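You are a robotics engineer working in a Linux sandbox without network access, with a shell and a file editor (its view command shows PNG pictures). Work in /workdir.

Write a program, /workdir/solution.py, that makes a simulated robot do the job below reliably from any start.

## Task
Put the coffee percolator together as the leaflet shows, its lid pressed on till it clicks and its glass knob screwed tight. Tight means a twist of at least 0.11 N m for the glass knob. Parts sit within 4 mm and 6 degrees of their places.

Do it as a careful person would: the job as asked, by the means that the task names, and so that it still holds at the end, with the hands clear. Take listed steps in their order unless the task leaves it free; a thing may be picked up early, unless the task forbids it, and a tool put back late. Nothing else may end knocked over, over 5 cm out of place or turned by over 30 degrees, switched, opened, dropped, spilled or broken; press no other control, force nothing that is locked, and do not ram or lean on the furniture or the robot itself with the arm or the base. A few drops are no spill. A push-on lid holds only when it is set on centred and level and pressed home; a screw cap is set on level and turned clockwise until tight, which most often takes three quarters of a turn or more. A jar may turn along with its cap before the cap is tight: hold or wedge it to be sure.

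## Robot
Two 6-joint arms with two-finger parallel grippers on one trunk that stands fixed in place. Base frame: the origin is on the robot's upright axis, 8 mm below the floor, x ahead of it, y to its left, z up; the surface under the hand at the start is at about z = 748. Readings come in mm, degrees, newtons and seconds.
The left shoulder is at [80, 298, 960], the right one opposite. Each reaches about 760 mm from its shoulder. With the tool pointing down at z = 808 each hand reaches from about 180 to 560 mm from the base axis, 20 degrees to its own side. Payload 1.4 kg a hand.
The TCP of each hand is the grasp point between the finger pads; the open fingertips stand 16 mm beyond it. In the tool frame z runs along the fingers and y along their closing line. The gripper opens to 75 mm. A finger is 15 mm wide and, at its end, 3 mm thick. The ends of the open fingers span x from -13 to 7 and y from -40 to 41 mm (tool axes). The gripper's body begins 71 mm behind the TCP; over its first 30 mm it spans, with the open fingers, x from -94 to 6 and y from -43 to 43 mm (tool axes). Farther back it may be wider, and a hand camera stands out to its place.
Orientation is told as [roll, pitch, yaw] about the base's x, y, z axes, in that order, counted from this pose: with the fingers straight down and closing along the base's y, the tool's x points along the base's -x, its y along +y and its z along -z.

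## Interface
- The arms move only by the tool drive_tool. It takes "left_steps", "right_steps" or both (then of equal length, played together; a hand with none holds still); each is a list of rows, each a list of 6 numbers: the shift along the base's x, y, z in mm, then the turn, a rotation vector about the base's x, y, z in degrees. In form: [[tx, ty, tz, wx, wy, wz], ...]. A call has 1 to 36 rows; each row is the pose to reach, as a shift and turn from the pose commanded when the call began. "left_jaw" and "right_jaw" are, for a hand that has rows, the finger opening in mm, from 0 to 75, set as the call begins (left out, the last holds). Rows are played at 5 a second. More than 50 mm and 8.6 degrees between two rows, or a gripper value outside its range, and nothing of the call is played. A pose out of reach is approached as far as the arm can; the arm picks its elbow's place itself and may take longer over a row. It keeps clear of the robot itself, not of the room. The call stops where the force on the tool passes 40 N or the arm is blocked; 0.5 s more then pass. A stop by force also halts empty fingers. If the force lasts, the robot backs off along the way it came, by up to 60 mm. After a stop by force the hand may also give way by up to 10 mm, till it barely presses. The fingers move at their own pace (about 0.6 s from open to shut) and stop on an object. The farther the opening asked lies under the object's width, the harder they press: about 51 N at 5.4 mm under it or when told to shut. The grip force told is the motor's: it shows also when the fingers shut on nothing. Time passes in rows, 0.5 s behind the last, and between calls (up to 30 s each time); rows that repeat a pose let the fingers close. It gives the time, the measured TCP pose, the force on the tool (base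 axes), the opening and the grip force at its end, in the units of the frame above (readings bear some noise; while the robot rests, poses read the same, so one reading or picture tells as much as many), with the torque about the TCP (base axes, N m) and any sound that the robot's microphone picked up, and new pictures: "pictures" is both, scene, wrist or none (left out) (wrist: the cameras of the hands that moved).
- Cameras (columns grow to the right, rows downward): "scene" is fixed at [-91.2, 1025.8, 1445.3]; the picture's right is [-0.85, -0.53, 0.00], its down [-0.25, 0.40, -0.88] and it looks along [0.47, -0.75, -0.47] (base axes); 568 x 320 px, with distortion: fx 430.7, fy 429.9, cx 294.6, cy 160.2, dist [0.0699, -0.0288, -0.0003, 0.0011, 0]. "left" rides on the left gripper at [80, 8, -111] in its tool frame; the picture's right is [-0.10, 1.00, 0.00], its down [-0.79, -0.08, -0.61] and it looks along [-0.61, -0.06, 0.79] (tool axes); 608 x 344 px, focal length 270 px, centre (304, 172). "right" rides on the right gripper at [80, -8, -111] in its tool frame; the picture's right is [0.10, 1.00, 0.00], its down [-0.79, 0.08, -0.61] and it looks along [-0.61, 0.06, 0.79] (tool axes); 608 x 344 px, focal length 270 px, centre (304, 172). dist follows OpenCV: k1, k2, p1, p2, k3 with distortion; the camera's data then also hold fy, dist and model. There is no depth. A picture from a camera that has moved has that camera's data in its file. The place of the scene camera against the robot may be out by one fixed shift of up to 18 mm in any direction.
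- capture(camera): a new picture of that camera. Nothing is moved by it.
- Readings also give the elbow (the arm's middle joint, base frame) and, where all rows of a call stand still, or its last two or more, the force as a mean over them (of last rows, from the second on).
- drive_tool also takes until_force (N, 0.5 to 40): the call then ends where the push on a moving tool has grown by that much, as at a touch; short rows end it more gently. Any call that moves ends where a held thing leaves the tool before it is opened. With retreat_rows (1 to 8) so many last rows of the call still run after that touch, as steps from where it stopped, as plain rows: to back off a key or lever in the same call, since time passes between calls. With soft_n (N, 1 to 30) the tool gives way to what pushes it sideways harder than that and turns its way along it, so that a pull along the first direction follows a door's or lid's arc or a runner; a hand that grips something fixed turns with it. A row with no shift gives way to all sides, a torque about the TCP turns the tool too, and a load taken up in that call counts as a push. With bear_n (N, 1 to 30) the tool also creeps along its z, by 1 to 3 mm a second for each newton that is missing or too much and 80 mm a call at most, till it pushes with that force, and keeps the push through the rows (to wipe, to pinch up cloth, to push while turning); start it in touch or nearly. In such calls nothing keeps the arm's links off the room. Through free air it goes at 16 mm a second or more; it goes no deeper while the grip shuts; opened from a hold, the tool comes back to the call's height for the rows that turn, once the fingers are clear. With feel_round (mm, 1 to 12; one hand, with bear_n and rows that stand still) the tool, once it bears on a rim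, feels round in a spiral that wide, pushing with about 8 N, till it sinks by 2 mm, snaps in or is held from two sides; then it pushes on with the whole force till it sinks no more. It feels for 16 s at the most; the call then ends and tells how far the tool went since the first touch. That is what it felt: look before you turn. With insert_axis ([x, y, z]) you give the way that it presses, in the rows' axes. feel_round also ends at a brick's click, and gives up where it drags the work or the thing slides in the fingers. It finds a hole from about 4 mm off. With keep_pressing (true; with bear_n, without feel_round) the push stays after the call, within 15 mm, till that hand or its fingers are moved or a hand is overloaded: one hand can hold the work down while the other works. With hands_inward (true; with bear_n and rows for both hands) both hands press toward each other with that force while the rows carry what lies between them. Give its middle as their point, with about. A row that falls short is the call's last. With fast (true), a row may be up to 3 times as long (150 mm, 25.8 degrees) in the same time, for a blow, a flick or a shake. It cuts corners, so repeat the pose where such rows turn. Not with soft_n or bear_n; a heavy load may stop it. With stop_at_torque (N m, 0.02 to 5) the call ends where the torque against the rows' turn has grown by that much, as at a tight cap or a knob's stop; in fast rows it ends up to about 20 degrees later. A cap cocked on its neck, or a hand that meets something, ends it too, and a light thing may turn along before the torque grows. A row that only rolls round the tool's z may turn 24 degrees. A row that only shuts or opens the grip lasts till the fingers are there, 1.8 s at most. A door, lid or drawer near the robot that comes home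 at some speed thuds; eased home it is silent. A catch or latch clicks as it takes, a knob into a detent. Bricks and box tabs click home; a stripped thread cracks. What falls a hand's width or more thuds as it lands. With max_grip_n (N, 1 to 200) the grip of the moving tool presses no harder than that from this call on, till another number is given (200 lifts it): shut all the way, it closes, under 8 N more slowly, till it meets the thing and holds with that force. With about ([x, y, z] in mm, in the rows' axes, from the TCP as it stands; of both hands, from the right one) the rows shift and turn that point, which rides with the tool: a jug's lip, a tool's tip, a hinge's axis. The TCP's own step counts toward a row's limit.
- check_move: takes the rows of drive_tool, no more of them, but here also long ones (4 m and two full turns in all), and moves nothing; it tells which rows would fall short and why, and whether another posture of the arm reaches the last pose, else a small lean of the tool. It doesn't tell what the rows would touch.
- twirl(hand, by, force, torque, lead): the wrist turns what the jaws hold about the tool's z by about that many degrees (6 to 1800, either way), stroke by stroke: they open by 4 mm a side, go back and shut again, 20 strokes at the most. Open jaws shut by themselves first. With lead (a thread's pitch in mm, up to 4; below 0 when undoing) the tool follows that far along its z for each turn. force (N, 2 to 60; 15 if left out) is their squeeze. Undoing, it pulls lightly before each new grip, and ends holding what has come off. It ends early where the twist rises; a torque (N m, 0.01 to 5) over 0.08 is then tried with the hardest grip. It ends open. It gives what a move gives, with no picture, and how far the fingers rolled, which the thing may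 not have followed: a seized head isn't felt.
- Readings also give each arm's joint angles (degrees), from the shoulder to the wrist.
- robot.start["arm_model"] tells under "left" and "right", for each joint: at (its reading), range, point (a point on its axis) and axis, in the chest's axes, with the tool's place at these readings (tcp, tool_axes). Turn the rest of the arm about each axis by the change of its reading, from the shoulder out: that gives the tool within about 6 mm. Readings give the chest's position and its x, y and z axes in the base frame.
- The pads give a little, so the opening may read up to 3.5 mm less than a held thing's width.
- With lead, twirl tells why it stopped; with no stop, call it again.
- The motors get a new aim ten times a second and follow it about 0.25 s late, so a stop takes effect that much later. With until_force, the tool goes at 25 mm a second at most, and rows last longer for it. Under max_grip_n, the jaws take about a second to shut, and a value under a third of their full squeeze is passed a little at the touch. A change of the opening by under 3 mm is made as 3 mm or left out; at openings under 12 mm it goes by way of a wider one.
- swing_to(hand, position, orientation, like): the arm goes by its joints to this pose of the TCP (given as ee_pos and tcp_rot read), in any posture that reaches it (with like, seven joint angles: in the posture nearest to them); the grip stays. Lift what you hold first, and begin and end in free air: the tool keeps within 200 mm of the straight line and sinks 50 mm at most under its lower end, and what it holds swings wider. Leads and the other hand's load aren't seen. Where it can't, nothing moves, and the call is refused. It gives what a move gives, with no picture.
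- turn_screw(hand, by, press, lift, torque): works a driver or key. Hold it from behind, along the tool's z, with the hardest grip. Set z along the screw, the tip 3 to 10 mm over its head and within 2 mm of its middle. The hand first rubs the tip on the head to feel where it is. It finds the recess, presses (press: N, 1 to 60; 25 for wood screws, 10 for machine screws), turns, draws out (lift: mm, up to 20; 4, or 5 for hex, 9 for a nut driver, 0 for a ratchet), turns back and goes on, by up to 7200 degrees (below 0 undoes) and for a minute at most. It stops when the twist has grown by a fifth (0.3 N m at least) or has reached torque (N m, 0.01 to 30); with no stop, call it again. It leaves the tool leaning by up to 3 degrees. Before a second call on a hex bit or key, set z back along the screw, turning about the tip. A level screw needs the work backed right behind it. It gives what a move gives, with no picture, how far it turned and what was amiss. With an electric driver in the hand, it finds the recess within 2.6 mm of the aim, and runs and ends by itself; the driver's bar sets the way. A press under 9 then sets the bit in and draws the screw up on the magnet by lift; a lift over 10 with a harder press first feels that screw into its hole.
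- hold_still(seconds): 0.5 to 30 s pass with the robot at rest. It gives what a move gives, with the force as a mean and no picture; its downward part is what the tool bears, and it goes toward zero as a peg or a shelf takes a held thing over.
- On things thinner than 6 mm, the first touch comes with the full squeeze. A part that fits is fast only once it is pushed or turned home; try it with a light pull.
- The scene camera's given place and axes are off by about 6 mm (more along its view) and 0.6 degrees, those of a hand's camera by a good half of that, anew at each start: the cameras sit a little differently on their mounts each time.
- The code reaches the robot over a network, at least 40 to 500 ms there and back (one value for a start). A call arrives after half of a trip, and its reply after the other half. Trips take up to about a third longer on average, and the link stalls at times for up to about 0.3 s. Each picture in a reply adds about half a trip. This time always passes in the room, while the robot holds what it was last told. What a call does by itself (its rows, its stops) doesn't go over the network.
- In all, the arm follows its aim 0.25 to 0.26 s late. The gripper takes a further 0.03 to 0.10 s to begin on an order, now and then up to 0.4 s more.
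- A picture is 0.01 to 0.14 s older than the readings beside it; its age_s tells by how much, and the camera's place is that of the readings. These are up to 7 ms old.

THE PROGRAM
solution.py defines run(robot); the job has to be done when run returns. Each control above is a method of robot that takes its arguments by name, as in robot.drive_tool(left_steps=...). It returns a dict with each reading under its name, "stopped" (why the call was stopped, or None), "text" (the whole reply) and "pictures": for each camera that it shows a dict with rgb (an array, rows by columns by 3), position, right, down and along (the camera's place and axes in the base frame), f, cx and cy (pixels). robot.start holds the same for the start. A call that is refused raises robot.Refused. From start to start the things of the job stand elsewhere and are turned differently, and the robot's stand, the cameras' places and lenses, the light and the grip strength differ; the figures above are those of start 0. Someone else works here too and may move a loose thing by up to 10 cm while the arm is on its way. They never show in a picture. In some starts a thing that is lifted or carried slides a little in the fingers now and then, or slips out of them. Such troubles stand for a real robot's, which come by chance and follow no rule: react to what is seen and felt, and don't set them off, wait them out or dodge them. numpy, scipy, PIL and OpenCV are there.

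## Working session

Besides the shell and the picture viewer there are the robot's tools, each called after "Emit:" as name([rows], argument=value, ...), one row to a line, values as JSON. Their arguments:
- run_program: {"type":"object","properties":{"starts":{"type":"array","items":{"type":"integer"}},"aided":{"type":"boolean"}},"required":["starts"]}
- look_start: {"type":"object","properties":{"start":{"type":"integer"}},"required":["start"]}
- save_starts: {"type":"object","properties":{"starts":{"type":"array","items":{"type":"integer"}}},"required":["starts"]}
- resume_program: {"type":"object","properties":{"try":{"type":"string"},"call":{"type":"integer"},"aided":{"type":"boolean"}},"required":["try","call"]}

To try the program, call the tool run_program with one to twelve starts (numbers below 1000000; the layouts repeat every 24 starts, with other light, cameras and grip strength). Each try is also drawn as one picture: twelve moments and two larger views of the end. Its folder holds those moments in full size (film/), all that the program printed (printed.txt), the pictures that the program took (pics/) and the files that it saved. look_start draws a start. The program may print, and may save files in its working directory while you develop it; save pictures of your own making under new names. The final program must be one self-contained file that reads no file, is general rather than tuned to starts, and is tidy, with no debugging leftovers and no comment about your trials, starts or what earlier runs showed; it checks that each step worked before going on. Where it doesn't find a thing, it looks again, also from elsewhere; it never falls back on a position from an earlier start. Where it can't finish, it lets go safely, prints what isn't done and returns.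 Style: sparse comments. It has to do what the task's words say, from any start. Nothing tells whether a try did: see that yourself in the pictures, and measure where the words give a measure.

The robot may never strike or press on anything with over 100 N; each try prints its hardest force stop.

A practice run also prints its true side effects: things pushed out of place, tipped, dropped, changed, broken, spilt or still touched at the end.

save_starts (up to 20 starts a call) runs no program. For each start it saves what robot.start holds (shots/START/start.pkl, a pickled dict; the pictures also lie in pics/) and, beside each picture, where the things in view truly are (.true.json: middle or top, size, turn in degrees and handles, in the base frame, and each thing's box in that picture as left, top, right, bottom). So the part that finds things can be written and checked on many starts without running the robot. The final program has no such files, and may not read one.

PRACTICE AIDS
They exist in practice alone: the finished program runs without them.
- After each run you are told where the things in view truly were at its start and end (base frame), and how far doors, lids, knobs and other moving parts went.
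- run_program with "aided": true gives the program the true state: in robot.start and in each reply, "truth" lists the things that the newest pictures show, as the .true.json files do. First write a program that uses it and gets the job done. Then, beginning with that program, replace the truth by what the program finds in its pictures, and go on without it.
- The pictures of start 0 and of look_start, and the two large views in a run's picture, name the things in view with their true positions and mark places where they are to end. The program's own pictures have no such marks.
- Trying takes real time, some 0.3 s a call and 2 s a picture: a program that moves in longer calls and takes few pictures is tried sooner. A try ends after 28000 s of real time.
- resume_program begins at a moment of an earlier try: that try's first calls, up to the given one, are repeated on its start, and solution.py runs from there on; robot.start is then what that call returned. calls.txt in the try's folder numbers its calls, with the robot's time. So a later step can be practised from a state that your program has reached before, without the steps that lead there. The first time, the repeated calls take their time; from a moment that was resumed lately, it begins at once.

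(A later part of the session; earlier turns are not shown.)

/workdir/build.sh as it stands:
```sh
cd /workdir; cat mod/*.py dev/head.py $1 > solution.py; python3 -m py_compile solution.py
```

Emit:
run_program(starts=[3,4,16,20,59,61,69,22], aided=true)

```text
start 3: the program ran to its end; ended at 889 s after 552 calls; force stops 0; side effects: perk knob is still touched; picture: runs/035_start3/film.png
truly, at the start (base frame, mm): percolator pot middle [621.0, -90.0, 819.0], turned 28.0 degrees; pump stem middle [741.0, 76.0, 823.0], turned -103.0 degrees; stem spring middle [478.0, -138.0, 754.0], turned -141.0 degrees; coffee basket middle [490.0, 202.0, 764.0], turned -12.0 degrees; mesh filter middle [459.0, 39.0, 761.0], turned -174.0 degrees; spreader plate middle [739.0, -279.0, 751.0], turned 55.0 degrees; seal ring middle [446.0, -191.0, 748.0], turned -6.0 degrees; percolator lid middle [553.0, -288.0, 763.0], turned 112.0 degrees; glass knob middle [556.0, 94.0, 760.0], turned -95.0 degrees; rubber grommet middle [470.0, -567.0, 751.0], turned -94.0 degrees; cover thumb nut middle [522.0, 425.0, 750.0], turned -94.0 degrees; cover thumb nut middle [516.0, 350.0, 750.0], turned -94.0 degrees; rubber grommet middle [466.0, -619.0, 751.0], turned -94.0 degrees; burner thumb nut middle [462.0, -676.0, 750.0], turned -94.0 degrees; large burner cap middle [556.0, -563.0, 748.0], turned -94.0 degrees; spares holder middle [542.0, 624.0, 753.0], turned -94.0 degrees
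truly, at the end (base frame, mm): percolator pot middle [617.0, 147.0, 819.0], turned 27.0 degrees; seal ring middle [605.0, 142.0, 911.0], turned 21.0 degrees; percolator lid middle [606.0, 142.0, 906.0], turned 141.0 degrees; glass knob middle [606.0, 142.0, 930.0], turned -75.0 degrees; panel cover middle [686.0, 282.0, 776.0], turned -4.0 degrees; cover thumb nut middle [516.0, 350.0, 750.0], turned -94.0 degrees; fuse panel middle [698.0, 502.0, 795.0], turned -94.0 degrees; leaflet middle [953.0, -88.0, 877.0], turned -95.0 degrees
Setback: stopped in row 6 (right hand): the held thing left the tool; the commanded pose is now the measured one
Setback: a move was refused (row 1 steps farther than a row can; nothing moved)
Setback: a pose was not reached
Setback: a move was refused (row 1 steps farther than a row can; nothing moved)
Setback: a move was refused (row 1 steps farther than a row can; nothing moved)
Setback: a move was refused (row 1 steps farther than a row can; nothing moved)
Not fitted: knob

start 4: the program ran to its end; ended at 821 s after 469 calls; force stops 1, the hardest at 45 N; side effects: perk seal is still touched; perk knob is still touched; perk lid is still touched; picture: runs/035_start4/film.png
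truly, at the start (base frame, mm): percolator pot middle [650.0, -44.0, 825.0], turned -154.0 degrees; pump stem middle [778.0, 105.0, 828.0], turned -126.0 degrees; stem spring middle [477.0, -219.0, 760.0], turned -80.0 degrees; coffee basket middle [633.0, 148.0, 770.0], turned 9.0 degrees; mesh filter middle [494.0, 170.0, 766.0], turned 130.0 degrees; spreader plate middle [732.0, -283.0, 757.0], turned -119.0 degrees; seal ring middle [447.0, -30.0, 754.0], turned -120.0 degrees; percolator lid middle [514.0, -330.0, 769.0], turned 106.0 degrees; glass knob middle [455.0, -102.0, 765.0], turned 106.0 degrees
truly, at the end (base frame, mm): percolator pot middle [476.0, -78.0, 845.0], turned 134.0 degrees; seal ring middle [541.0, -59.0, 907.0], turned 148.0 degrees; percolator lid middle [537.0, -61.0, 904.0], turned 94.0 degrees; glass knob middle [557.0, -51.0, 928.0], turned 6.0 degrees; cover thumb nut middle [519.0, 388.0, 756.0], turned -96.0 degrees; leaflet middle [940.0, -69.0, 882.0], turned -98.0 degrees; panel cover middle [687.0, 316.0, 781.0], turned -6.0 degrees; cover thumb nut middle [526.0, 463.0, 756.0], turned -96.0 degrees
Setback: the knob is out of reach
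Setback: stopped in row 3 (right hand): the force on the tool passed its limit at 45 N (the readings are from after the stop); the commanded pose is now the measured one
Setback: a pose was not reached
Setback: a move was refused (row 1 steps farther than a row can; nothing moved)
Setback: a move was refused (row 1 steps farther than a row can; nothing moved)
Not fitted: knob

start 16: the program ran to its end; ended at 781 s after 394 calls; force stops 0; side effects: none; picture: runs/035_start16/film.png
truly, at the start (base frame, mm): percolator pot middle [674.0, 57.0, 825.0], turned 176.0 degrees; pump stem middle [667.0, 280.0, 828.0], turned -109.0 degrees; stem spring middle [439.0, 132.0, 760.0], turned 143.0 degrees; coffee basket middle [552.0, 206.0, 770.0], turned -180.0 degrees; mesh filter middle [423.0, 226.0, 766.0], turned -37.0 degrees; spreader plate middle [784.0, -154.0, 757.0], turned 110.0 degrees; seal ring middle [467.0, -105.0, 754.0], turned -29.0 degrees; percolator lid middle [594.0, -112.0, 769.0], turned -84.0 degrees; glass knob middle [488.0, 71.0, 765.0], turned -18.0 degrees; rubber grommet middle [552.0, -448.0, 756.0], turned -84.0 degrees; rubber grommet middle [557.0, -500.0, 756.0], turned -84.0 degrees; burner thumb nut middle [563.0, -557.0, 756.0], turned -84.0 degrees; cover thumb nut middle [433.0, 463.0, 756.0], turned -84.0 degrees; large burner cap middle [635.0, -428.0, 754.0], turned -84.0 degrees
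truly, at the end (base frame, mm): percolator pot middle [482.0, -19.0, 825.0], turned 180.0 degrees; pump stem middle [493.0, -18.0, 832.0], turned -139.0 degrees; coffee basket middle [493.0, -18.0, 859.0], turned 155.0 degrees; mesh filter middle [493.0, -19.0, 859.0], turned -61.0 degrees; spreader plate middle [784.0, -154.0, 757.0], turned 110.0 degrees; seal ring middle [467.0, -105.0, 754.0], turned -29.0 degrees; percolator lid middle [594.0, -112.0, 769.0], turned -84.0 degrees; glass knob middle [488.0, 71.0, 765.0], turned -18.0 degrees; cover thumb nut middle [433.0, 463.0, 756.0], turned -84.0 degrees; cover thumb nut middle [425.0, 538.0, 756.0], turned -84.0 degrees; rubber grommet middle [552.0, -448.0, 756.0], turned -84.0 degrees; rubber grommet middle [557.0, -500.0, 756.0], turned -84.0 degrees; panel cover middle [613.0, 426.0, 781.0], turned 6.0 degrees; burner thumb nut middle [563.0, -557.0, 756.0], turned -84.0 degrees; large burner cap middle [635.0, -428.0, 754.0], turned -84.0 degrees
Setback: the plate did not end up where it was put
Setback: the plate did not end up where it was put
Setback: the plate did not end up where it was put
Setback: the plate did not end up where it was put
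Setback: the plate did not end up where it was put
Not fitted: plate, lid, seal ring, knob

start 20: the program ran to its end; ended at 741 s after 509 calls; force stops 0; side effects: none; picture: runs/035_start20/film.png
truly, at the start (base frame, mm): percolator pot middle [691.0, -93.0, 819.0], turned -14.0 degrees; pump stem middle [715.0, 56.0, 823.0], turned 97.0 degrees; stem spring middle [501.0, -142.0, 754.0], turned 174.0 degrees; coffee basket middle [558.0, 67.0, 764.0], turned 137.0 degrees; mesh filter middle [435.0, 67.0, 761.0], turned -2.0 degrees; spreader plate middle [694.0, -269.0, 751.0], turned 15.0 degrees; seal ring middle [402.0, -152.0, 748.0], turned -66.0 degrees; percolator lid middle [492.0, -340.0, 763.0], turned -135.0 degrees; glass knob middle [561.0, -215.0, 760.0], turned 161.0 degrees; cover thumb nut middle [476.0, 414.0, 750.0], turned -91.0 degrees; cover thumb nut middle [474.0, 339.0, 750.0], turned -91.0 degrees; spares holder middle [485.0, 614.0, 753.0], turned -91.0 degrees; fuse panel middle [648.0, 501.0, 795.0], turned -91.0 degrees
truly, at the end (base frame, mm): percolator pot middle [524.0, -47.0, 819.0], turned 9.0 degrees; seal ring middle [512.0, -49.0, 910.0], turned -49.0 degrees; percolator lid middle [511.0, -49.0, 905.0], turned -109.0 degrees; glass knob middle [511.0, -49.0, 930.0], turned 174.0 degrees; cover thumb nut middle [474.0, 339.0, 750.0], turned -91.0 degrees; cover thumb nut middle [476.0, 414.0, 750.0], turned -91.0 degrees; rubber grommet middle [481.0, -580.0, 751.0], turned -91.0 degrees; spares holder middle [485.0, 614.0, 753.0], turned -91.0 degrees; rubber grommet middle [480.0, -632.0, 751.0], turned -91.0 degrees; panel cover middle [648.0, 281.0, 776.0], turned -1.0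 degrees; large burner cap middle [566.0, -570.0, 748.0], turned -91.0 degrees
The percolator is assembled.

start 59: the program ran to its end; ended at 1097 s after 851 calls; force stops 0; side effects: none; picture: runs/035_start59/film.png
truly, at the start (base frame, mm): percolator pot middle [641.0, -52.0, 820.0], turned 171.0 degrees; pump stem middle [451.0, -34.0, 824.0], turned 65.0 degrees; stem spring middle [751.0, 122.0, 755.0], turned 68.0 degrees; coffee basket middle [581.0, 98.0, 765.0], turned -108.0 degrees; mesh filter middle [427.0, 157.0, 762.0], turned 27.0 degrees; spreader plate middle [716.0, -212.0, 752.0], turned 127.0 degrees; seal ring middle [571.0, -241.0, 749.0], turned -107.0 degrees; percolator lid middle [425.0, -230.0, 764.0], turned 88.0 degrees; glass knob middle [438.0, -123.0, 761.0], turned 77.0 degrees; cover thumb nut middle [422.0, 343.0, 751.0], turned -88.0 degrees; cover thumb nut middle [419.0, 418.0, 751.0], turned -88.0 degrees; panel cover middle [599.0, 294.0, 777.0], turned 2.0 degrees
truly, at the end (base frame, mm): percolator pot middle [546.0, -76.0, 820.0], turned 141.0 degrees; seal ring middle [556.0, -84.0, 911.0], turned -89.0 degrees; percolator lid middle [556.0, -85.0, 906.0], turned 88.0 degrees; glass knob middle [556.0, -85.0, 931.0], turned 54.0 degrees; rubber grommet middle [478.0, -575.0, 752.0], turned -88.0 degrees; panel cover middle [603.0, 300.0, 777.0], turned 1.0 degrees; fuse panel middle [586.0, 513.0, 796.0], turned -88.0 degrees; rubber grommet middle [479.0, -626.0, 752.0], turned -88.0 degrees; large burner cap middle [562.0, -561.0, 749.0], turned -88.0 degrees
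Setback: the spring is not where it was
Setback: the filter is not where it was
The percolator is assembled.

start 61: the program ran to its end; ended at 792 s after 541 calls; force stops 0; side effects: none; picture: runs/035_start61/film.png
truly, at the start (base frame, mm): percolator pot middle [548.0, 12.0, 806.0], turned -33.0 degrees; pump stem middle [580.0, 185.0, 809.0], turned 112.0 degrees; stem spring middle [281.0, 77.0, 741.0], turned 53.0 degrees; coffee basket middle [423.0, 222.0, 751.0], turned 95.0 degrees; mesh filter middle [275.0, 324.0, 747.0], turned 172.0 degrees; spreader plate middle [560.0, -160.0, 738.0], turned 15.0 degrees; seal ring middle [285.0, -35.0, 735.0], turned -143.0 degrees; percolator lid middle [385.0, -191.0, 750.0], turned -3.0 degrees; glass knob middle [390.0, 25.0, 746.0], turned -43.0 degrees; panel cover middle [508.0, 379.0, 762.0], turned -1.0 degrees; cover thumb nut middle [335.0, 438.0, 737.0], turned -91.0 degrees; cover thumb nut middle [337.0, 513.0, 737.0], turned -91.0 degrees
truly, at the end (base frame, mm): percolator pot middle [468.0, -59.0, 806.0], turned -11.0 degrees; seal ring middle [455.0, -57.0, 897.0], turned -173.0 degrees; percolator lid middle [456.0, -57.0, 892.0], turned 3.0 degrees; glass knob middle [456.0, -57.0, 916.0], turned -45.0 degrees; rubber grommet middle [337.0, -481.0, 737.0], turned -91.0 degrees; rubber grommet middle [336.0, -533.0, 737.0], turned -91.0 degrees; large burner cap middle [422.0, -472.0, 735.0], turned -91.0 degrees; panel cover middle [508.0, 379.0, 762.0], turned -1.0 degrees; burner thumb nut middle [334.0, -590.0, 737.0], turned -91.0 degrees; large flame ring middle [415.0, -561.0, 735.0], turned -91.0 degrees; drip bowl middle [547.0, -470.0, 737.0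], turned -91.0 degrees; large burner head middle [413.0, -649.0, 742.0], turned -91.0 degrees; fuse panel middle [509.0, 599.0, 782.0], turned -91.0 degrees; pan support middle [543.0, -619.0, 763.0], turned -91.0 degrees
Setback: the spring is not where it was
The percolator is assembled.

start 69: the program ran to its end; ended at 1223 s after 1020 calls; force stops 0; side effects: none; picture: runs/035_start69/film.png
truly, at the start (base frame, mm): percolator pot middle [535.0, -40.0, 818.0], turned -89.0 degrees; pump stem middle [656.0, 151.0, 822.0], turned -46.0 degrees; stem spring middle [692.0, 9.0, 753.0], turned 110.0 degrees; coffee basket middle [538.0, 188.0, 763.0], turned 77.0 degrees; mesh filter middle [380.0, 181.0, 760.0], turned 164.0 degrees; spreader plate middle [581.0, -230.0, 750.0], turned 2.0 degrees; seal ring middle [698.0, -120.0, 747.0], turned -27.0 degrees; percolator lid middle [419.0, -253.0, 762.0], turned 165.0 degrees; glass knob middle [392.0, -102.0, 759.0], turned -79.0 degrees; rubber grommet middle [416.0, -537.0, 750.0], turned -93.0 degrees; burner thumb nut middle [411.0, -646.0, 749.0], turned -93.0 degrees; large burner cap middle [501.0, -530.0, 747.0], turned -93.0 degrees; cover thumb nut middle [433.0, 382.0, 749.0], turned -93.0 degrees; large flame ring middle [492.0, -619.0, 748.0], turned -93.0 degrees; panel cover middle [605.0, 319.0, 775.0], turned -3.0 degrees; large burner head middle [488.0, -706.0, 754.0], turned -93.0 degrees
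truly, at the end (base frame, mm): percolator pot middle [427.0, 16.0, 818.0], turned -47.0 degrees; pump stem middle [417.0, 26.0, 826.0], turned -73.0 degrees; stem spring middle [398.0, -6.0, 756.0], turned 62.0 degrees; coffee basket middle [416.0, 26.0, 833.0], turned 74.0 degrees; mesh filter middle [380.0, 181.0, 760.0], turned 164.0 degrees; spreader plate middle [581.0, -230.0, 750.0], turned 2.0 degrees; seal ring middle [698.0, -120.0, 747.0], turned -27.0 degrees; percolator lid middle [419.0, -253.0, 762.0], turned 165.0 degrees; glass knob middle [392.0, -102.0, 759.0], turned -79.0 degrees; rubber grommet middle [416.0, -537.0, 750.0], turned -93.0 degrees; rubber grommet middle [413.0, -589.0, 750.0], turned -93.0 degrees; large burner cap middle [501.0, -530.0, 747.0], turned -93.0 degrees; panel cover middle [605.0, 319.0, 775.0], turned -3.0 degrees; burner thumb nut middle [411.0, -646.0, 749.0], turned -93.0 degrees; large flame ring middle [492.0, -619.0, 748.0], turned -93.0 degrees
Setback: stopped in row 1 (right hand): the held thing left the tool; the commanded pose is now the measured one
Setback: the spring is not where it was
Setback: the basket is not where it was
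Setback: the basket is not to be seen in its place
Setback: the basket is not to be seen in its place
Setback: the basket does not sit right
Setback: the basket does not sit right
Not fitted: basket, filter, plate, lid, seal ring, knob

start 22: the program ran to its end; ended at 676 s after 443 calls; force stops 0; side effects: none; picture: runs/035_start22/film.png
truly, at the start (base frame, mm): percolator pot middle [539.0, 24.0, 807.0], turned -99.0 degrees; pump stem middle [627.0, 335.0, 810.0], turned -96.0 degrees; stem spring middle [452.0, 193.0, 742.0], turned -17.0 degrees; coffee basket middle [491.0, 292.0, 752.0], turned -120.0 degrees; mesh filter middle [353.0, 323.0, 748.0], turned -152.0 degrees; spreader plate middle [544.0, -148.0, 739.0], turned 87.0 degrees; seal ring middle [538.0, 186.0, 736.0], turned 177.0 degrees; percolator lid middle [364.0, -94.0, 751.0], turned 9.0 degrees; glass knob middle [390.0, 68.0, 747.0], turned 27.0 degrees; cover thumb nut middle [362.0, 492.0, 738.0], turned -86.0 degrees; panel cover middle [541.0, 451.0, 763.0], turned 4.0 degrees; cover thumb nut middle [356.0, 567.0, 738.0], turned -86.0 degrees
truly, at the end (base frame, mm): percolator pot middle [490.0, 1.0, 807.0], turned -83.0 degrees; seal ring middle [488.0, 15.0, 898.0], turned 156.0 degrees; percolator lid middle [489.0, 14.0, 893.0], turned 5.0 degrees; glass knob middle [489.0, 14.0, 918.0], turned 17.0 degrees; cover thumb nut middle [362.0, 492.0, 738.0], turned -86.0 degrees; rubber grommet middle [457.0, -422.0, 738.0], turned -86.0 degrees; rubber grommet middle [461.0, -474.0, 738.0], turned -86.0 degrees; cover thumb nut middle [356.0, 567.0, 738.0], turned -86.0 degrees; panel cover middle [541.0, 451.0, 763.0], turned 4.0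 degrees; burner thumb nut middle [465.0, -530.0, 738.0], turned -86.0 degrees; large burner cap middle [541.0, -404.0, 736.0], turned -86.0 degrees; large flame ring middle [543.0, -493.0, 736.0], turned -86.0 degrees; large burner head middle [550.0, -581.0, 743.0], turned -86.0 degrees
The percolator is assembled.
```

```bash
cd /workdir && for r in 3 4; do echo "=== $r"; ./L 035_start$r | awk '/ck [0-9]* knob/{p=1} p' | grep -v "pick" | cut -c1-140 | head -42; done
```

```text
=== 3
== ck 406 knob 633.5
knob right cost 19.23 pitch 36.0 h 3.5 t 633.5
 grip 39.7 22.9
== ck 420 over pot 662.0
#108#109 held knob [1.1 -2.6 207.9] t0.4 [(.83,199 .78,113 .71,337 .67,62)] T[0.7 -2.1 208. ] t1 
#110#111 held knob [-0.2 0.5 185.3] t0.6 [(.82,181 .74,112 .75,300 .71,54)] T[-0.3 0.9 186. ] t1 
#112#113 held knob [0.4 -0.1 177.5] t0.5 [(.81,195 .79,111 .75,283 .68,54)] T[0.7 -0.1 178. ] t0 
 twist 45 6 [0.2,-0.1,0.07] [-4.9,-5.8,3.8] [-0.01 -0.46 0.44 -0.53 0.43 -0.24]
 ! 435 right hand out of reach,approached as far as the arm can: row 1 (row 1: the arm would meet the other arm; short by 34.0 mm and 6.0 de
#114#115 seat knob [0.1 1. 164. ] t0.4 [(.59,136 .48,52)] T[0.7 -0.1 178. ] t0 
#116#117 seat knob [0.2 0.5 176.4] t1.7 [(.84,180 .76,41)] T[0.7 -0.1 178. ] t0 
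 twist 45 6 [0.02,-0.07,0.09] [0.6,-0.8,6.2] [-0.19 -0.19 -0.04 0.16 -0.02 0.16]
 twist 45 6 [0.1,0.1,0.07] [-3.7,-3.3,4.7] [0.14 0.45 -1.08 1.25 0.64 1.87]
 ! 447 right hand out of reach,approached as far as the arm can: row 1 (row 1: the arm would meet the other arm; short by 40.0 mm and 7.0 de
#118#119 seat knob [0.4 1.2 175.2] t0.2 [(.81,182 .78,45)] T[0.7 -0.1 177. ] t0 
 twist 45 6 [0.02,-0.06,0.09] [0.1,0.0,5.4] [-0.18 -0.09 -0.39 0.61 -0.05 0.24]
 ! 455 right hand out of reach,approached as far as the arm can: row 13 (row 13: the arm would meet the other arm; short by 1.0 mm and 4.0 d
 twist 45 6 [0.11,0.12,0.08] [-4.1,-3.8,5.4] [0.35 1.37 -2.74 2.99 1.6 4.15]
#120#121 seat knob [0.5 1.2 174.3] t0.2 [(.8,182 .82,47)] T[0.7 0.9 176. ] t0 
 twist 45 6 [-0.07,0.1,0.12] [2.2,0.5,5.1] [-0.17 -0.11 -0.27 0.6 -0.22 0.03]
 twist 45 6 [-0.01,0.09,0.07] [-4.7,-4.9,5.1] [0.25 0.97 -2.04 2.22 1.21 2.93]
 ! 466 right hand out of reach,approached as far as the arm can: row 1 (row 1: the arm would meet the other arm; short by 36.0 mm and 6.0 de
#122#123 seat knob [0.3 1. 173.4] t0.1 [(.81,182 .8,46)] T[0.7 0.9 175. ] t0 
 twist 45 6 [0.07,-0.02,0.08] [2.8,1.3,6.2] [-0.12 -0.36 0.22 0.18 -0.23 -0.07]
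 ! 475 right hand out of reach,approached as far as the arm can: row 13 (row 13: the arm would meet the other arm; short by 1.0 mm and 4.0 d
 twist 45 6 [0.13,0.1,0.05] [-4.7,-5.6,6.2] [0.4 1.22 -2.61 2.8 1.49 4.02]
#124#125 seat knob [0.3 1.1 172.4] t0.2 [(.81,182 .76,47)] T[0.7 0.9 174. ] t0 
 twist 15 6 [0.06,-0.05,0.07] [4.3,0.9,6.0] [-0.03 -0.1 -0.06 0.15 0.27 0.39]
 twist 15 6 [0.03,-0.04,0.04] [5.3,2.5,6.1] [0.03 -0.04 0.01 0.13 0.27 0.41]
 twist 15 6 [-0.04,0.03,0.1] [2.5,0.8,7.6] [-0.05 -0.08 -0.03 0.1 -0.13 -0.01]
 twist 15 6 [0.04,-0.04,0.1] [-5.0,-3.7,4.5] [-0. -0.32 0.22 -0.24 0.03 -0.03]
 twist 15 6 [0.05,0.08,0.1] [-4.2,-4.4,5.6] [-0.02 -0.13 0.25 -0.3 -0.17 -0.07]
 ! 491 right hand out of reach,approached as far as the arm can: row 7 (row 7: the arm would meet the other arm; short by 1.0 mm and 5.0 deg
 twist 15 6 [0.07,0.09,0.04] [-3.6,-4.0,5.1] [0.36 1.8 -3.29 3.65 1.87 5.03]
#126#127 seat knob [0.2 1.1 171.5] t0.2 [(.81,182 .71,44)] T[0.7 -0.1 173. ] t0 
 twist 15 6 [0.04,-0.07,0.09] [5.2,1.4,4.9] [-0.11 -0.06 -0.02 0.14 0.18 0.17]
 twist 15 6 [0.03,-0.03,0.05] [3.7,0.3,4.8] [0.05 0.03 -0.2 0.33 0.21 0.35]
 twist 15 6 [0.07,-0.07,0.1] [0.7,-0.9,6.1] [-0.01 -0.15 -0.04 0.12 0.01 0.18]
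 twist 15 6 [0.06,-0.05,0.11] [-4.2,-3.6,5.0] [-0.02 -0.26 0.23 -0.28 -0.05 0.1 ]
 twist 15 6 [0.11,0.09,0.1] [-4.0,-4.4,6.2] [-0.02 0.04 -0.04 -0.02 -0.17 0.04]
 ! 505 right hand out of reach,approached as far as the arm can: row 6 (row 6: the arm would meet the other arm; short by 1.0 mm and 4.0 deg
 twist 15 6 [0.14,0.05,0.1] [-4.5,-5.6,5.4] [0.57 2.6 -4.69 5.28 2.94 7.54]
=== 4
== ck 321 knob 578.4
knob right cost 1.84 pitch 33.0 h 3.5 t 578.4
 grip 39.1 26.7
== ck 335 over pot 610.2
#103#104 held knob [-1.4 1.8 210.5] t0.2 [(.83,206 .86,107 .78,333 .73,63)] T[-2.4 1.2 210. ] t0 
#105#106 held knob [-1.6 1.5 184.8] t0.5 [(.83,186 .82,106 .78,292 .8,54)] T[-2.4 1.2 185. ] t1 
#107#108 held knob [0. -0.3 184.9] t0.5 [(.83,187 .81,106 .78,296 .78,53)] T[-0.4 -0.8 185. ] t1 
#109#110 held knob [0.3 -0. 177.3] t1.1 [(.84,212 .85,107 .78,281 .75,55)] T[-0.4 0.2 178. ] t0 
SETBACK the knob is out of reach
table 749.54 handle 201 ([460.0,53.0,825.0],[750.0,900.0],yaw,-161.0,tilt,0)
== ck 390 knob 700.8
knob right cost 1.84 pitch 33.0 h 3.5 t 700.8
 grip 39.1 21.2
== ck 400 over pot 727.8
#113#114 held knob [-2.1 0.2 230.9] t0.8 [(.84,178 .79,106 .8,295 .67,51)] T[-3.6 0.7 231. ] t1 
#115#116 held knob [3.1 -1.1 183.5] t0.5 [(.85,173 .82,108 .8,263 .71,50)] T[2.4 -1.1 183. ] t2 
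#117#118 held knob [0.2 0. 177.6] t0.4 [(.86,201 .81,111 .81,250 .8,49)] T[0.4 0.9 178. ] t0 
#119#120 held knob [4.8 5.7 185.6] t1.0 [(.83,177 .77,110 .79,268 .73,48)] T[4.4 5.9 185. ] t1 
#121#122 held knob [-0.6 -0. 185.1] t0.2 [(.86,167 .75,110 .79,264 .74,49)] T[-0.6 0.9 185. ] t0 
#123#124 held knob [0.5 0.3 177.2] t0.1 [(.86,198 .84,110 .81,249 .78,50)] T[-0.6 -0.1 178. ] t0 
 twist 45 6 [0.02,0.14,0.1] [-4.1,-5.4,4.1] [-0.13 -0.28 0.17 -0.39 0.35 0.4 ]
#125#126 seat knob [-0. 1.2 163.6] t0.3 [(.68,139 .43,45)] T[-0.6 -0.1 177. ] t0 
 !stopped 460 stopped in row 3 (right hand): the force on the tool passed its limit at 45 N (the readings are from after the stop); the comm
SETBACK stopped in row 3 (right hand): the force on the tool passed its limit at 45 N (the readings are from after the stop); the commanded 
 route cost right 1501.0
SETBACK a pose was not reached
SETBACK a move was refused (row 1 steps farther than a row can; nothing moved)
SETBACK a move was refused (row 1 steps farther than a row can; nothing moved)
END [stem,spring,basket,filter,plate,lid,seal ring] 818.0 463
```

```bash
cd /workdir && for r in 20 59 61 22; do echo "=== $r"; ./L 035_start$r | grep twist | tail -5; done
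```

```text
=== 20
 twist 15 6 [0.08,0.03,0.07] [-4.9,-4.3,5.2] [0.11 -0.29 0.55 -0.49 0.19 0.18]
 twist 15 6 [-0.07,0.05,0.09] [7.1,2.4,6.4] [-0.25 0.06 -0.29 0.22 -0.18 -0.03]
 twist 15 6 [0.06,0.02,0.07] [5.6,1.9,5.6] [0.02 0.09 -0.25 0.33 -0.04 -0.08]
 twist 15 6 [0.19,0.0,0.23] [1.7,-0.8,6.8] [-0.02 0.27 -0.69 0.67 0.19 0.43]
 twist 7 16 [-0.03,-0.03,0.29] [-4.0,-3.1,14.4] [-0.17 -0.78 0.61 -0.81 -0.22 1.56]
=== 59
 twist 15 6 [0.18,-0.02,0.07] [4.9,0.8,5.2] [-0.06 0.03 -0.22 0.34 -0.17 0.15]
 twist 15 6 [0.05,0.11,0.07] [7.2,2.1,5.7] [-0. 0.33 -0.69 0.68 -0.04 -0.03]
 twist 15 6 [0.04,-0.06,0.12] [4.2,0.6,5.1] [0.03 -0.14 0.19 -0.12 0.16 0.23]
 twist 15 6 [0.1,-0.06,0.25] [-5.5,-3.2,4.6] [-0.25 -0.23 0.15 -0.43 0.71 1. ]
 twist 7 16 [-0.02,0.12,0.35] [-3.9,-2.4,14.5] [-0.15 -0.82 0.98 -0.98 0.78 1.89]
=== 61
 twist 15 6 [0.04,-0.11,0.08] [2.8,-4.2,6.0] [-0.1 0.4 -1.09 0.95 -0.03 0.02]
 twist 15 6 [0.0,-0.09,0.04] [1.8,-2.9,5.7] [0.04 0.06 -0.15 0.02 0.26 0.07]
 twist 15 6 [0.01,-0.08,0.07] [-1.1,1.0,4.5] [0.01 -0.06 -0.22 0.12 0.04 -0.16]
 twist 15 6 [0.12,-0.06,0.31] [-4.8,3.3,5.8] [-0.23 -0.28 0.45 -0.64 0.86 0.82]
 twist 7 16 [0.15,-0.05,0.39] [-4.4,2.4,15.9] [0.06 -0.45 0.23 -0.63 0.71 1.44]
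=== 22
 twist 15 6 [-0.08,-0.07,0.08] [4.1,-3.1,5.7] [-0. -0.12 0.12 -0.14 -0.04 0.16]
 twist 15 6 [-0.09,-0.02,0.09] [1.5,-1.7,8.2] [-0.02 -0.03 -0.06 -0.02 0.06 0.22]
 twist 15 6 [-0.01,0.0,0.28] [-4.7,3.3,4.9] [-0.05 -0. -0.14 0.13 0.65 1.13]
 twist 7 16 [-0.12,0.03,0.2] [-3.9,1.7,16.1] [-0.21 -0.68 0.48 -0.54 -0.23 0.92]
 twist 7 22 [0.02,-0.03,0.36] [-4.4,1.2,21.2] [-0.01 -1.04 0.62 -1.16 0.95 1.56]
```

```bash
cd /workdir && ./L 035_start3 | tail -22 | cut -c1-150; tail -12 runs/035_start3/calls.txt; tail -14 runs/035_start4/calls.txt
```

```text
 ! 519 right hand out of reach,approached as far as the arm can: row 6 (row 6: the arm would meet the other arm; short by 1.0 mm and 4.0 degrees)
 twist 15 6 [0.09,0.0,0.09] [-2.9,-3.6,4.9] [0.73 2.48 -4.42 5.1 3.46 7.76]
#130#131 seat knob [0.3 1. 169.5] t0.4 [(.78,185 .75,44)] T[0.7 -0.1 171. ] t0 
 twist 15 6 [0.02,-0.08,0.1] [4.6,1.5,4.9] [-0.1 -0.06 -0.02 0.05 0.14 0.44]
 twist 15 6 [0.03,0.0,0.11] [4.2,1.4,5.3] [-0.04 0.01 -0.08 0.24 0.1 0.18]
 twist 15 6 [0.04,0.03,0.09] [1.3,-0.3,7.7] [-0. -0.11 -0.04 0.06 0.09 0.01]
 twist 15 6 [0.05,-0.01,0.05] [-3.7,-3.2,5.1] [0.05 -0.33 0.38 -0.41 0.27 0.21]
 twist 15 6 [0.14,-0.12,0.12] [-3.8,-4.0,5.0] [-0.01 -0.39 0.66 -0.61 -0.09 -0.31]
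 ! 533 right hand out of reach,approached as far as the arm can: row 7 (row 7: the arm would meet the other arm; short by 1.0 mm and 5.0 degrees)
 twist 15 6 [0.06,0.12,0.3] [-3.7,-3.2,5.8] [0.18 1.55 -2.67 3.19 2.89 6.03]
 ! 535 right hand out of reach,approached as far as the arm can: row 1 (row 1: the arm would meet the other arm; short by 33.0 mm and 6.0 degrees)
 twist 7 16 [0.05,-0.09,0.04] [0.1,0.2,7.6] [0.55 2.62 -4.74 5.29 3.2 7.6 ]
 ! 538 right hand out of reach,approached as far as the arm can: row 1 (row 1: the arm would meet the other arm; short by 56.0 mm and 10.0 degrees)
 twist 7 22 [-0.25,0.24,0.07] [4.8,4.0,12.6] [0.51 2.67 -5.4 5.75 3.39 7.57]
 ! 540 right hand out of reach,approached as far as the arm can: row 1 (row 1: the arm would meet the other arm; short by 15.0 mm and 3.0 degrees)
SETBACK a move was refused (row 1 steps farther than a row can; nothing moved)
 route cost right 1098.6
SETBACK a pose was not reached
SETBACK a move was refused (row 1 steps farther than a row can; nothing moved)
SETBACK a move was refused (row 1 steps farther than a row can; nothing moved)
SETBACK a move was refused (row 1 steps farther than a row can; nothing moved)
END [stem,spring,basket,filter,plate,lid,seal ring] 886.4 544
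533 866.0 s drive_tool
534 867.0 s swing_to
535 867.9 s drive_tool
536 868.9 s swing_to
537 870.3 s drive_tool
538 871.3 s drive_tool
539 872.3 s swing_to
540 873.2 s drive_tool
541 874.2 s swing_to
542 877.1 s drive_tool
543 881.4 s drive_tool
544 886.4 s drive_tool
450 794.2 s drive_tool
451 795.5 s drive_tool
452 796.8 s drive_tool
453 798.1 s drive_tool
454 799.5 s drive_tool
455 800.7 s drive_tool
456 802.2 s drive_tool
457 803.7 s drive_tool
458 805.0 s drive_tool
459 807.6 s drive_tool
460 809.1 s drive_tool
461 810.2 s swing_to
462 812.1 s drive_tool
463 818.0 s drive_tool
```

View /workdir/runs/035_start4/film.png

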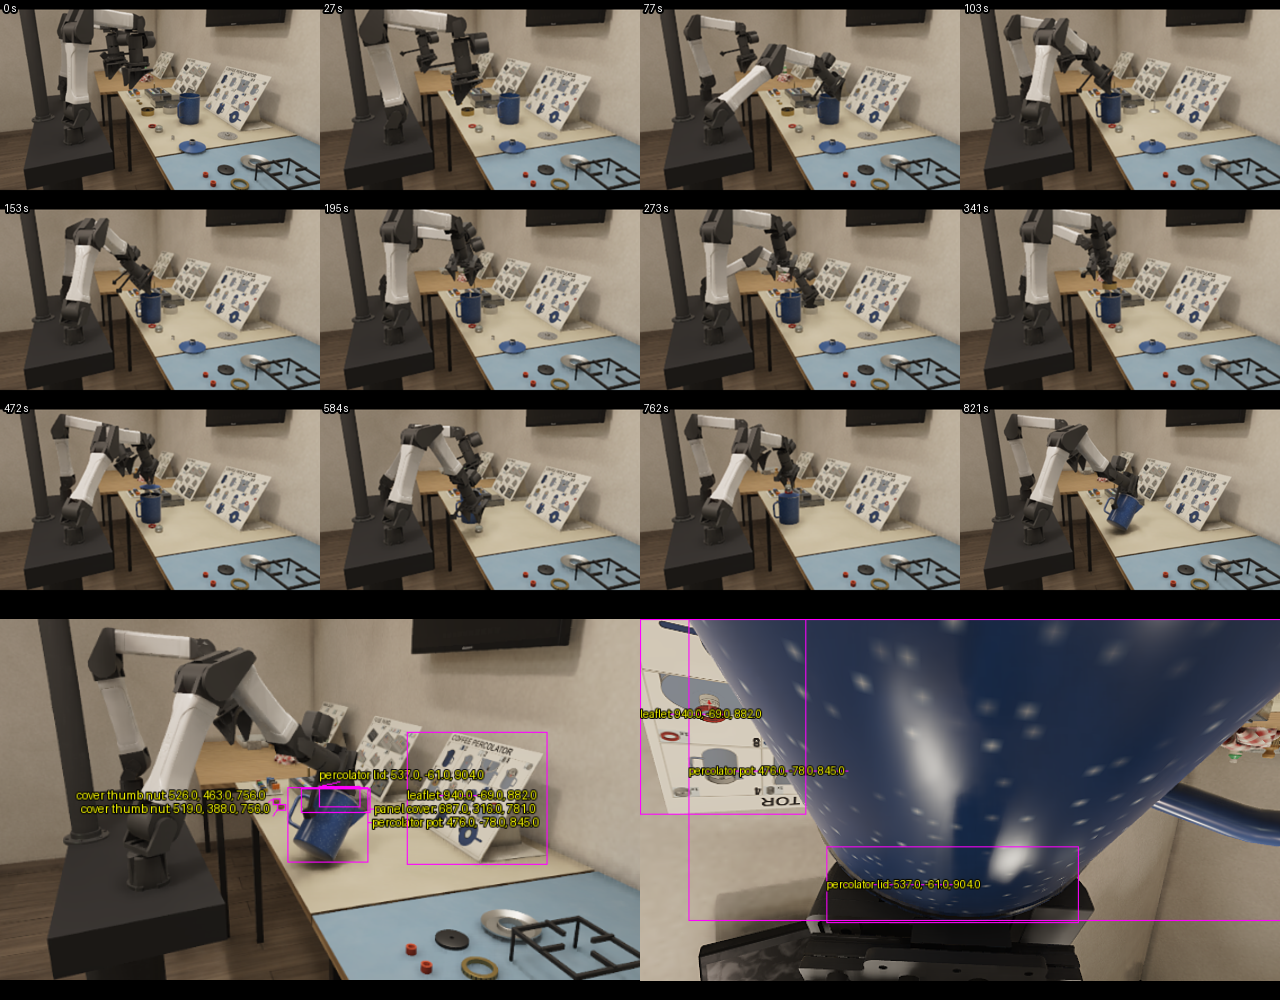

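```bash
cd /workdir && ./L 035_start3 | grep -E "confirm|stand|SETBACK" | cut -c1-150 | head; ls runs/035_start4/ | grep -v ck_ | head; cat > dev/e8.py <<'EOF'
def run(robot):
    print(robot.start['text'])
    r=robot.hold_still(seconds=1);print(r['text'])
    r=robot.check_move(right_steps=[[0,0,0,0,0,0]]);print(r['text'])
EOF
sh build.sh dev/e8.py
```

```text
 stand 178.0 [530. -60. 757.46] -14.24 2
#3 confirm [(.84,413)] [-3.55 1.13 3.07] ([536.0,-59.0,819.0],[744.0,894.0],yaw,17.0,tilt,0)
 stand 20.09 [520. 290. 757.46] 16.77 3
#8 confirm [(.74,76)] [0.46 -1.01 1.05] ([522.0,287.0,823.0],[744.0,901.0],yaw,-86.0,tilt,0)
SETBACK stopped in row 6 (right hand): the held thing left the tool; the commanded pose is now the measured one
SETBACK a move was refused (row 1 steps farther than a row can; nothing moved)
SETBACK a pose was not reached
SETBACK a move was refused (row 1 steps farther than a row can; nothing moved)
SETBACK a move was refused (row 1 steps farther than a row can; nothing moved)
SETBACK a move was refused (row 1 steps farther than a row can; nothing moved)
calls.txt
film
film.png
log.pkl
log.txt
my
pics
printed.txt
solution.py
```

Emit:
resume_program(try="035_start4", call=463)

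```text
start 4: the program ran to its end; ended at 820 s after 2 calls; force stops 1, the hardest at 45 N; side effects: perk seal is still touched; perk knob is still touched; perk lid is still touched; picture: runs/036_start4/film.png
truly, at the start (base frame, mm): percolator pot middle [650.0, -44.0, 825.0], turned -154.0 degrees; pump stem middle [778.0, 105.0, 828.0], turned -126.0 degrees; stem spring middle [477.0, -219.0, 760.0], turned -80.0 degrees; coffee basket middle [633.0, 148.0, 770.0], turned 9.0 degrees; mesh filter middle [494.0, 170.0, 766.0], turned 130.0 degrees; spreader plate middle [732.0, -283.0, 757.0], turned -119.0 degrees; seal ring middle [447.0, -30.0, 754.0], turned -120.0 degrees; percolator lid middle [514.0, -330.0, 769.0], turned 106.0 degrees; glass knob middle [455.0, -102.0, 765.0], turned 106.0 degrees
truly, at the end (base frame, mm): percolator pot middle [476.0, -78.0, 845.0], turned 134.0 degrees; pump stem middle [492.0, -83.0, 845.0], turned 119.0 degrees; stem spring middle [491.0, -84.0, 843.0], turned -129.0 degrees; coffee basket middle [510.0, -74.0, 864.0], turned -66.0 degrees; mesh filter middle [511.0, -74.0, 863.0], turned 113.0 degrees; seal ring middle [541.0, -59.0, 907.0], turned 148.0 degrees; percolator lid middle [538.0, -61.0, 904.0], turned 94.0 degrees; glass knob middle [557.0, -51.0, 928.0], turned 6.0 degrees; cover thumb nut middle [519.0, 388.0, 756.0], turned -96.0 degrees; leaflet middle [940.0, -69.0, 882.0], turned -98.0 degrees; panel cover middle [687.0, 316.0, 781.0], turned -6.0 degrees; cover thumb nut middle [526.0, 463.0, 756.0], turned -96.0 degrees
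clock: 818.0
left_ee_pos: [342.6, 207.5, 1024.4]
left_tcp_rot: [-3.0, -28.9, -44.3]
left_ft_force: [-0.4, 0.2, 0.1]
left_wrist_torque: [-0.04, -0.01, 0.02]
left_opening: 75.1
left_grasp_force: 0.0
left_joint angles: [12.4, -7.4, 0.0, 102.7, 61.1, 72.6, -29.0]
left_elbow: [46.1, 302.7, 1222.0]
right_ee_pos: [549.1, -55.1, 904.1]
right_tcp_rot: [1.1, -61.9, 26.6]
right_ft_force: [4.9, 2.3, 16.5]
right_wrist_torque: [-0.42, 0.7, -0.03]
right_opening: 38.8
right_grasp_force: 21.5
right_joint angles: [26.1, 28.0, 0.0, 108.6, -18.6, 88.5, -0.2]
right_elbow: [189.1, -236.8, 1193.1]
right joints allow a turn about the tool's z of: [120.0, -120.0]
chest position: [-0.2, 0.0, 960.0]
chest axes: [[1.0, 0.0, 0.0002], [0.0, 1.0, -0.0001], [-0.0002, 0.0001, 1.0]]
stops so far: 1, the hardest at 45 N
clock: 819.9
left_ee_pos: [342.6, 207.5, 1024.4]
left_tcp_rot: [-3.0, -28.9, -44.3]
left_ft_force: [-0.4, 0.1, 0.3]
left_mean force: [-0.16, 0.07, -0.13]
left_wrist_torque: [-0.01, -0.02, -0.01]
left_opening: 75.1
left_grasp_force: 0.1
left_joint angles: [12.4, -7.4, 0.0, 102.7, 61.1, 72.6, -29.0]
left_elbow: [46.1, 302.7, 1222.0]
right_ee_pos: [548.9, -54.9, 904.1]
right_tcp_rot: [1.1, -61.9, 26.7]
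right_ft_force: [5.4, 2.9, 16.0]
right_mean force: [4.46, 2.56, 15.71]
right_wrist_torque: [-0.45, 0.69, -0.02]
right_opening: 38.8
right_grasp_force: 21.2
right_joint angles: [26.2, 28.0, 0.0, 108.6, -18.5, 88.5, -0.2]
right_elbow: [188.9, -236.1, 1192.9]
chest position: [-0.2, 0.0, 960.0]
chest axes: [[1.0, 0.0, 0.0002], [0.0, 1.0, -0.0001], [-0.0002, 0.0001, 1.0]]
stops so far: 1, the hardest at 45 N
every row is in reach
```

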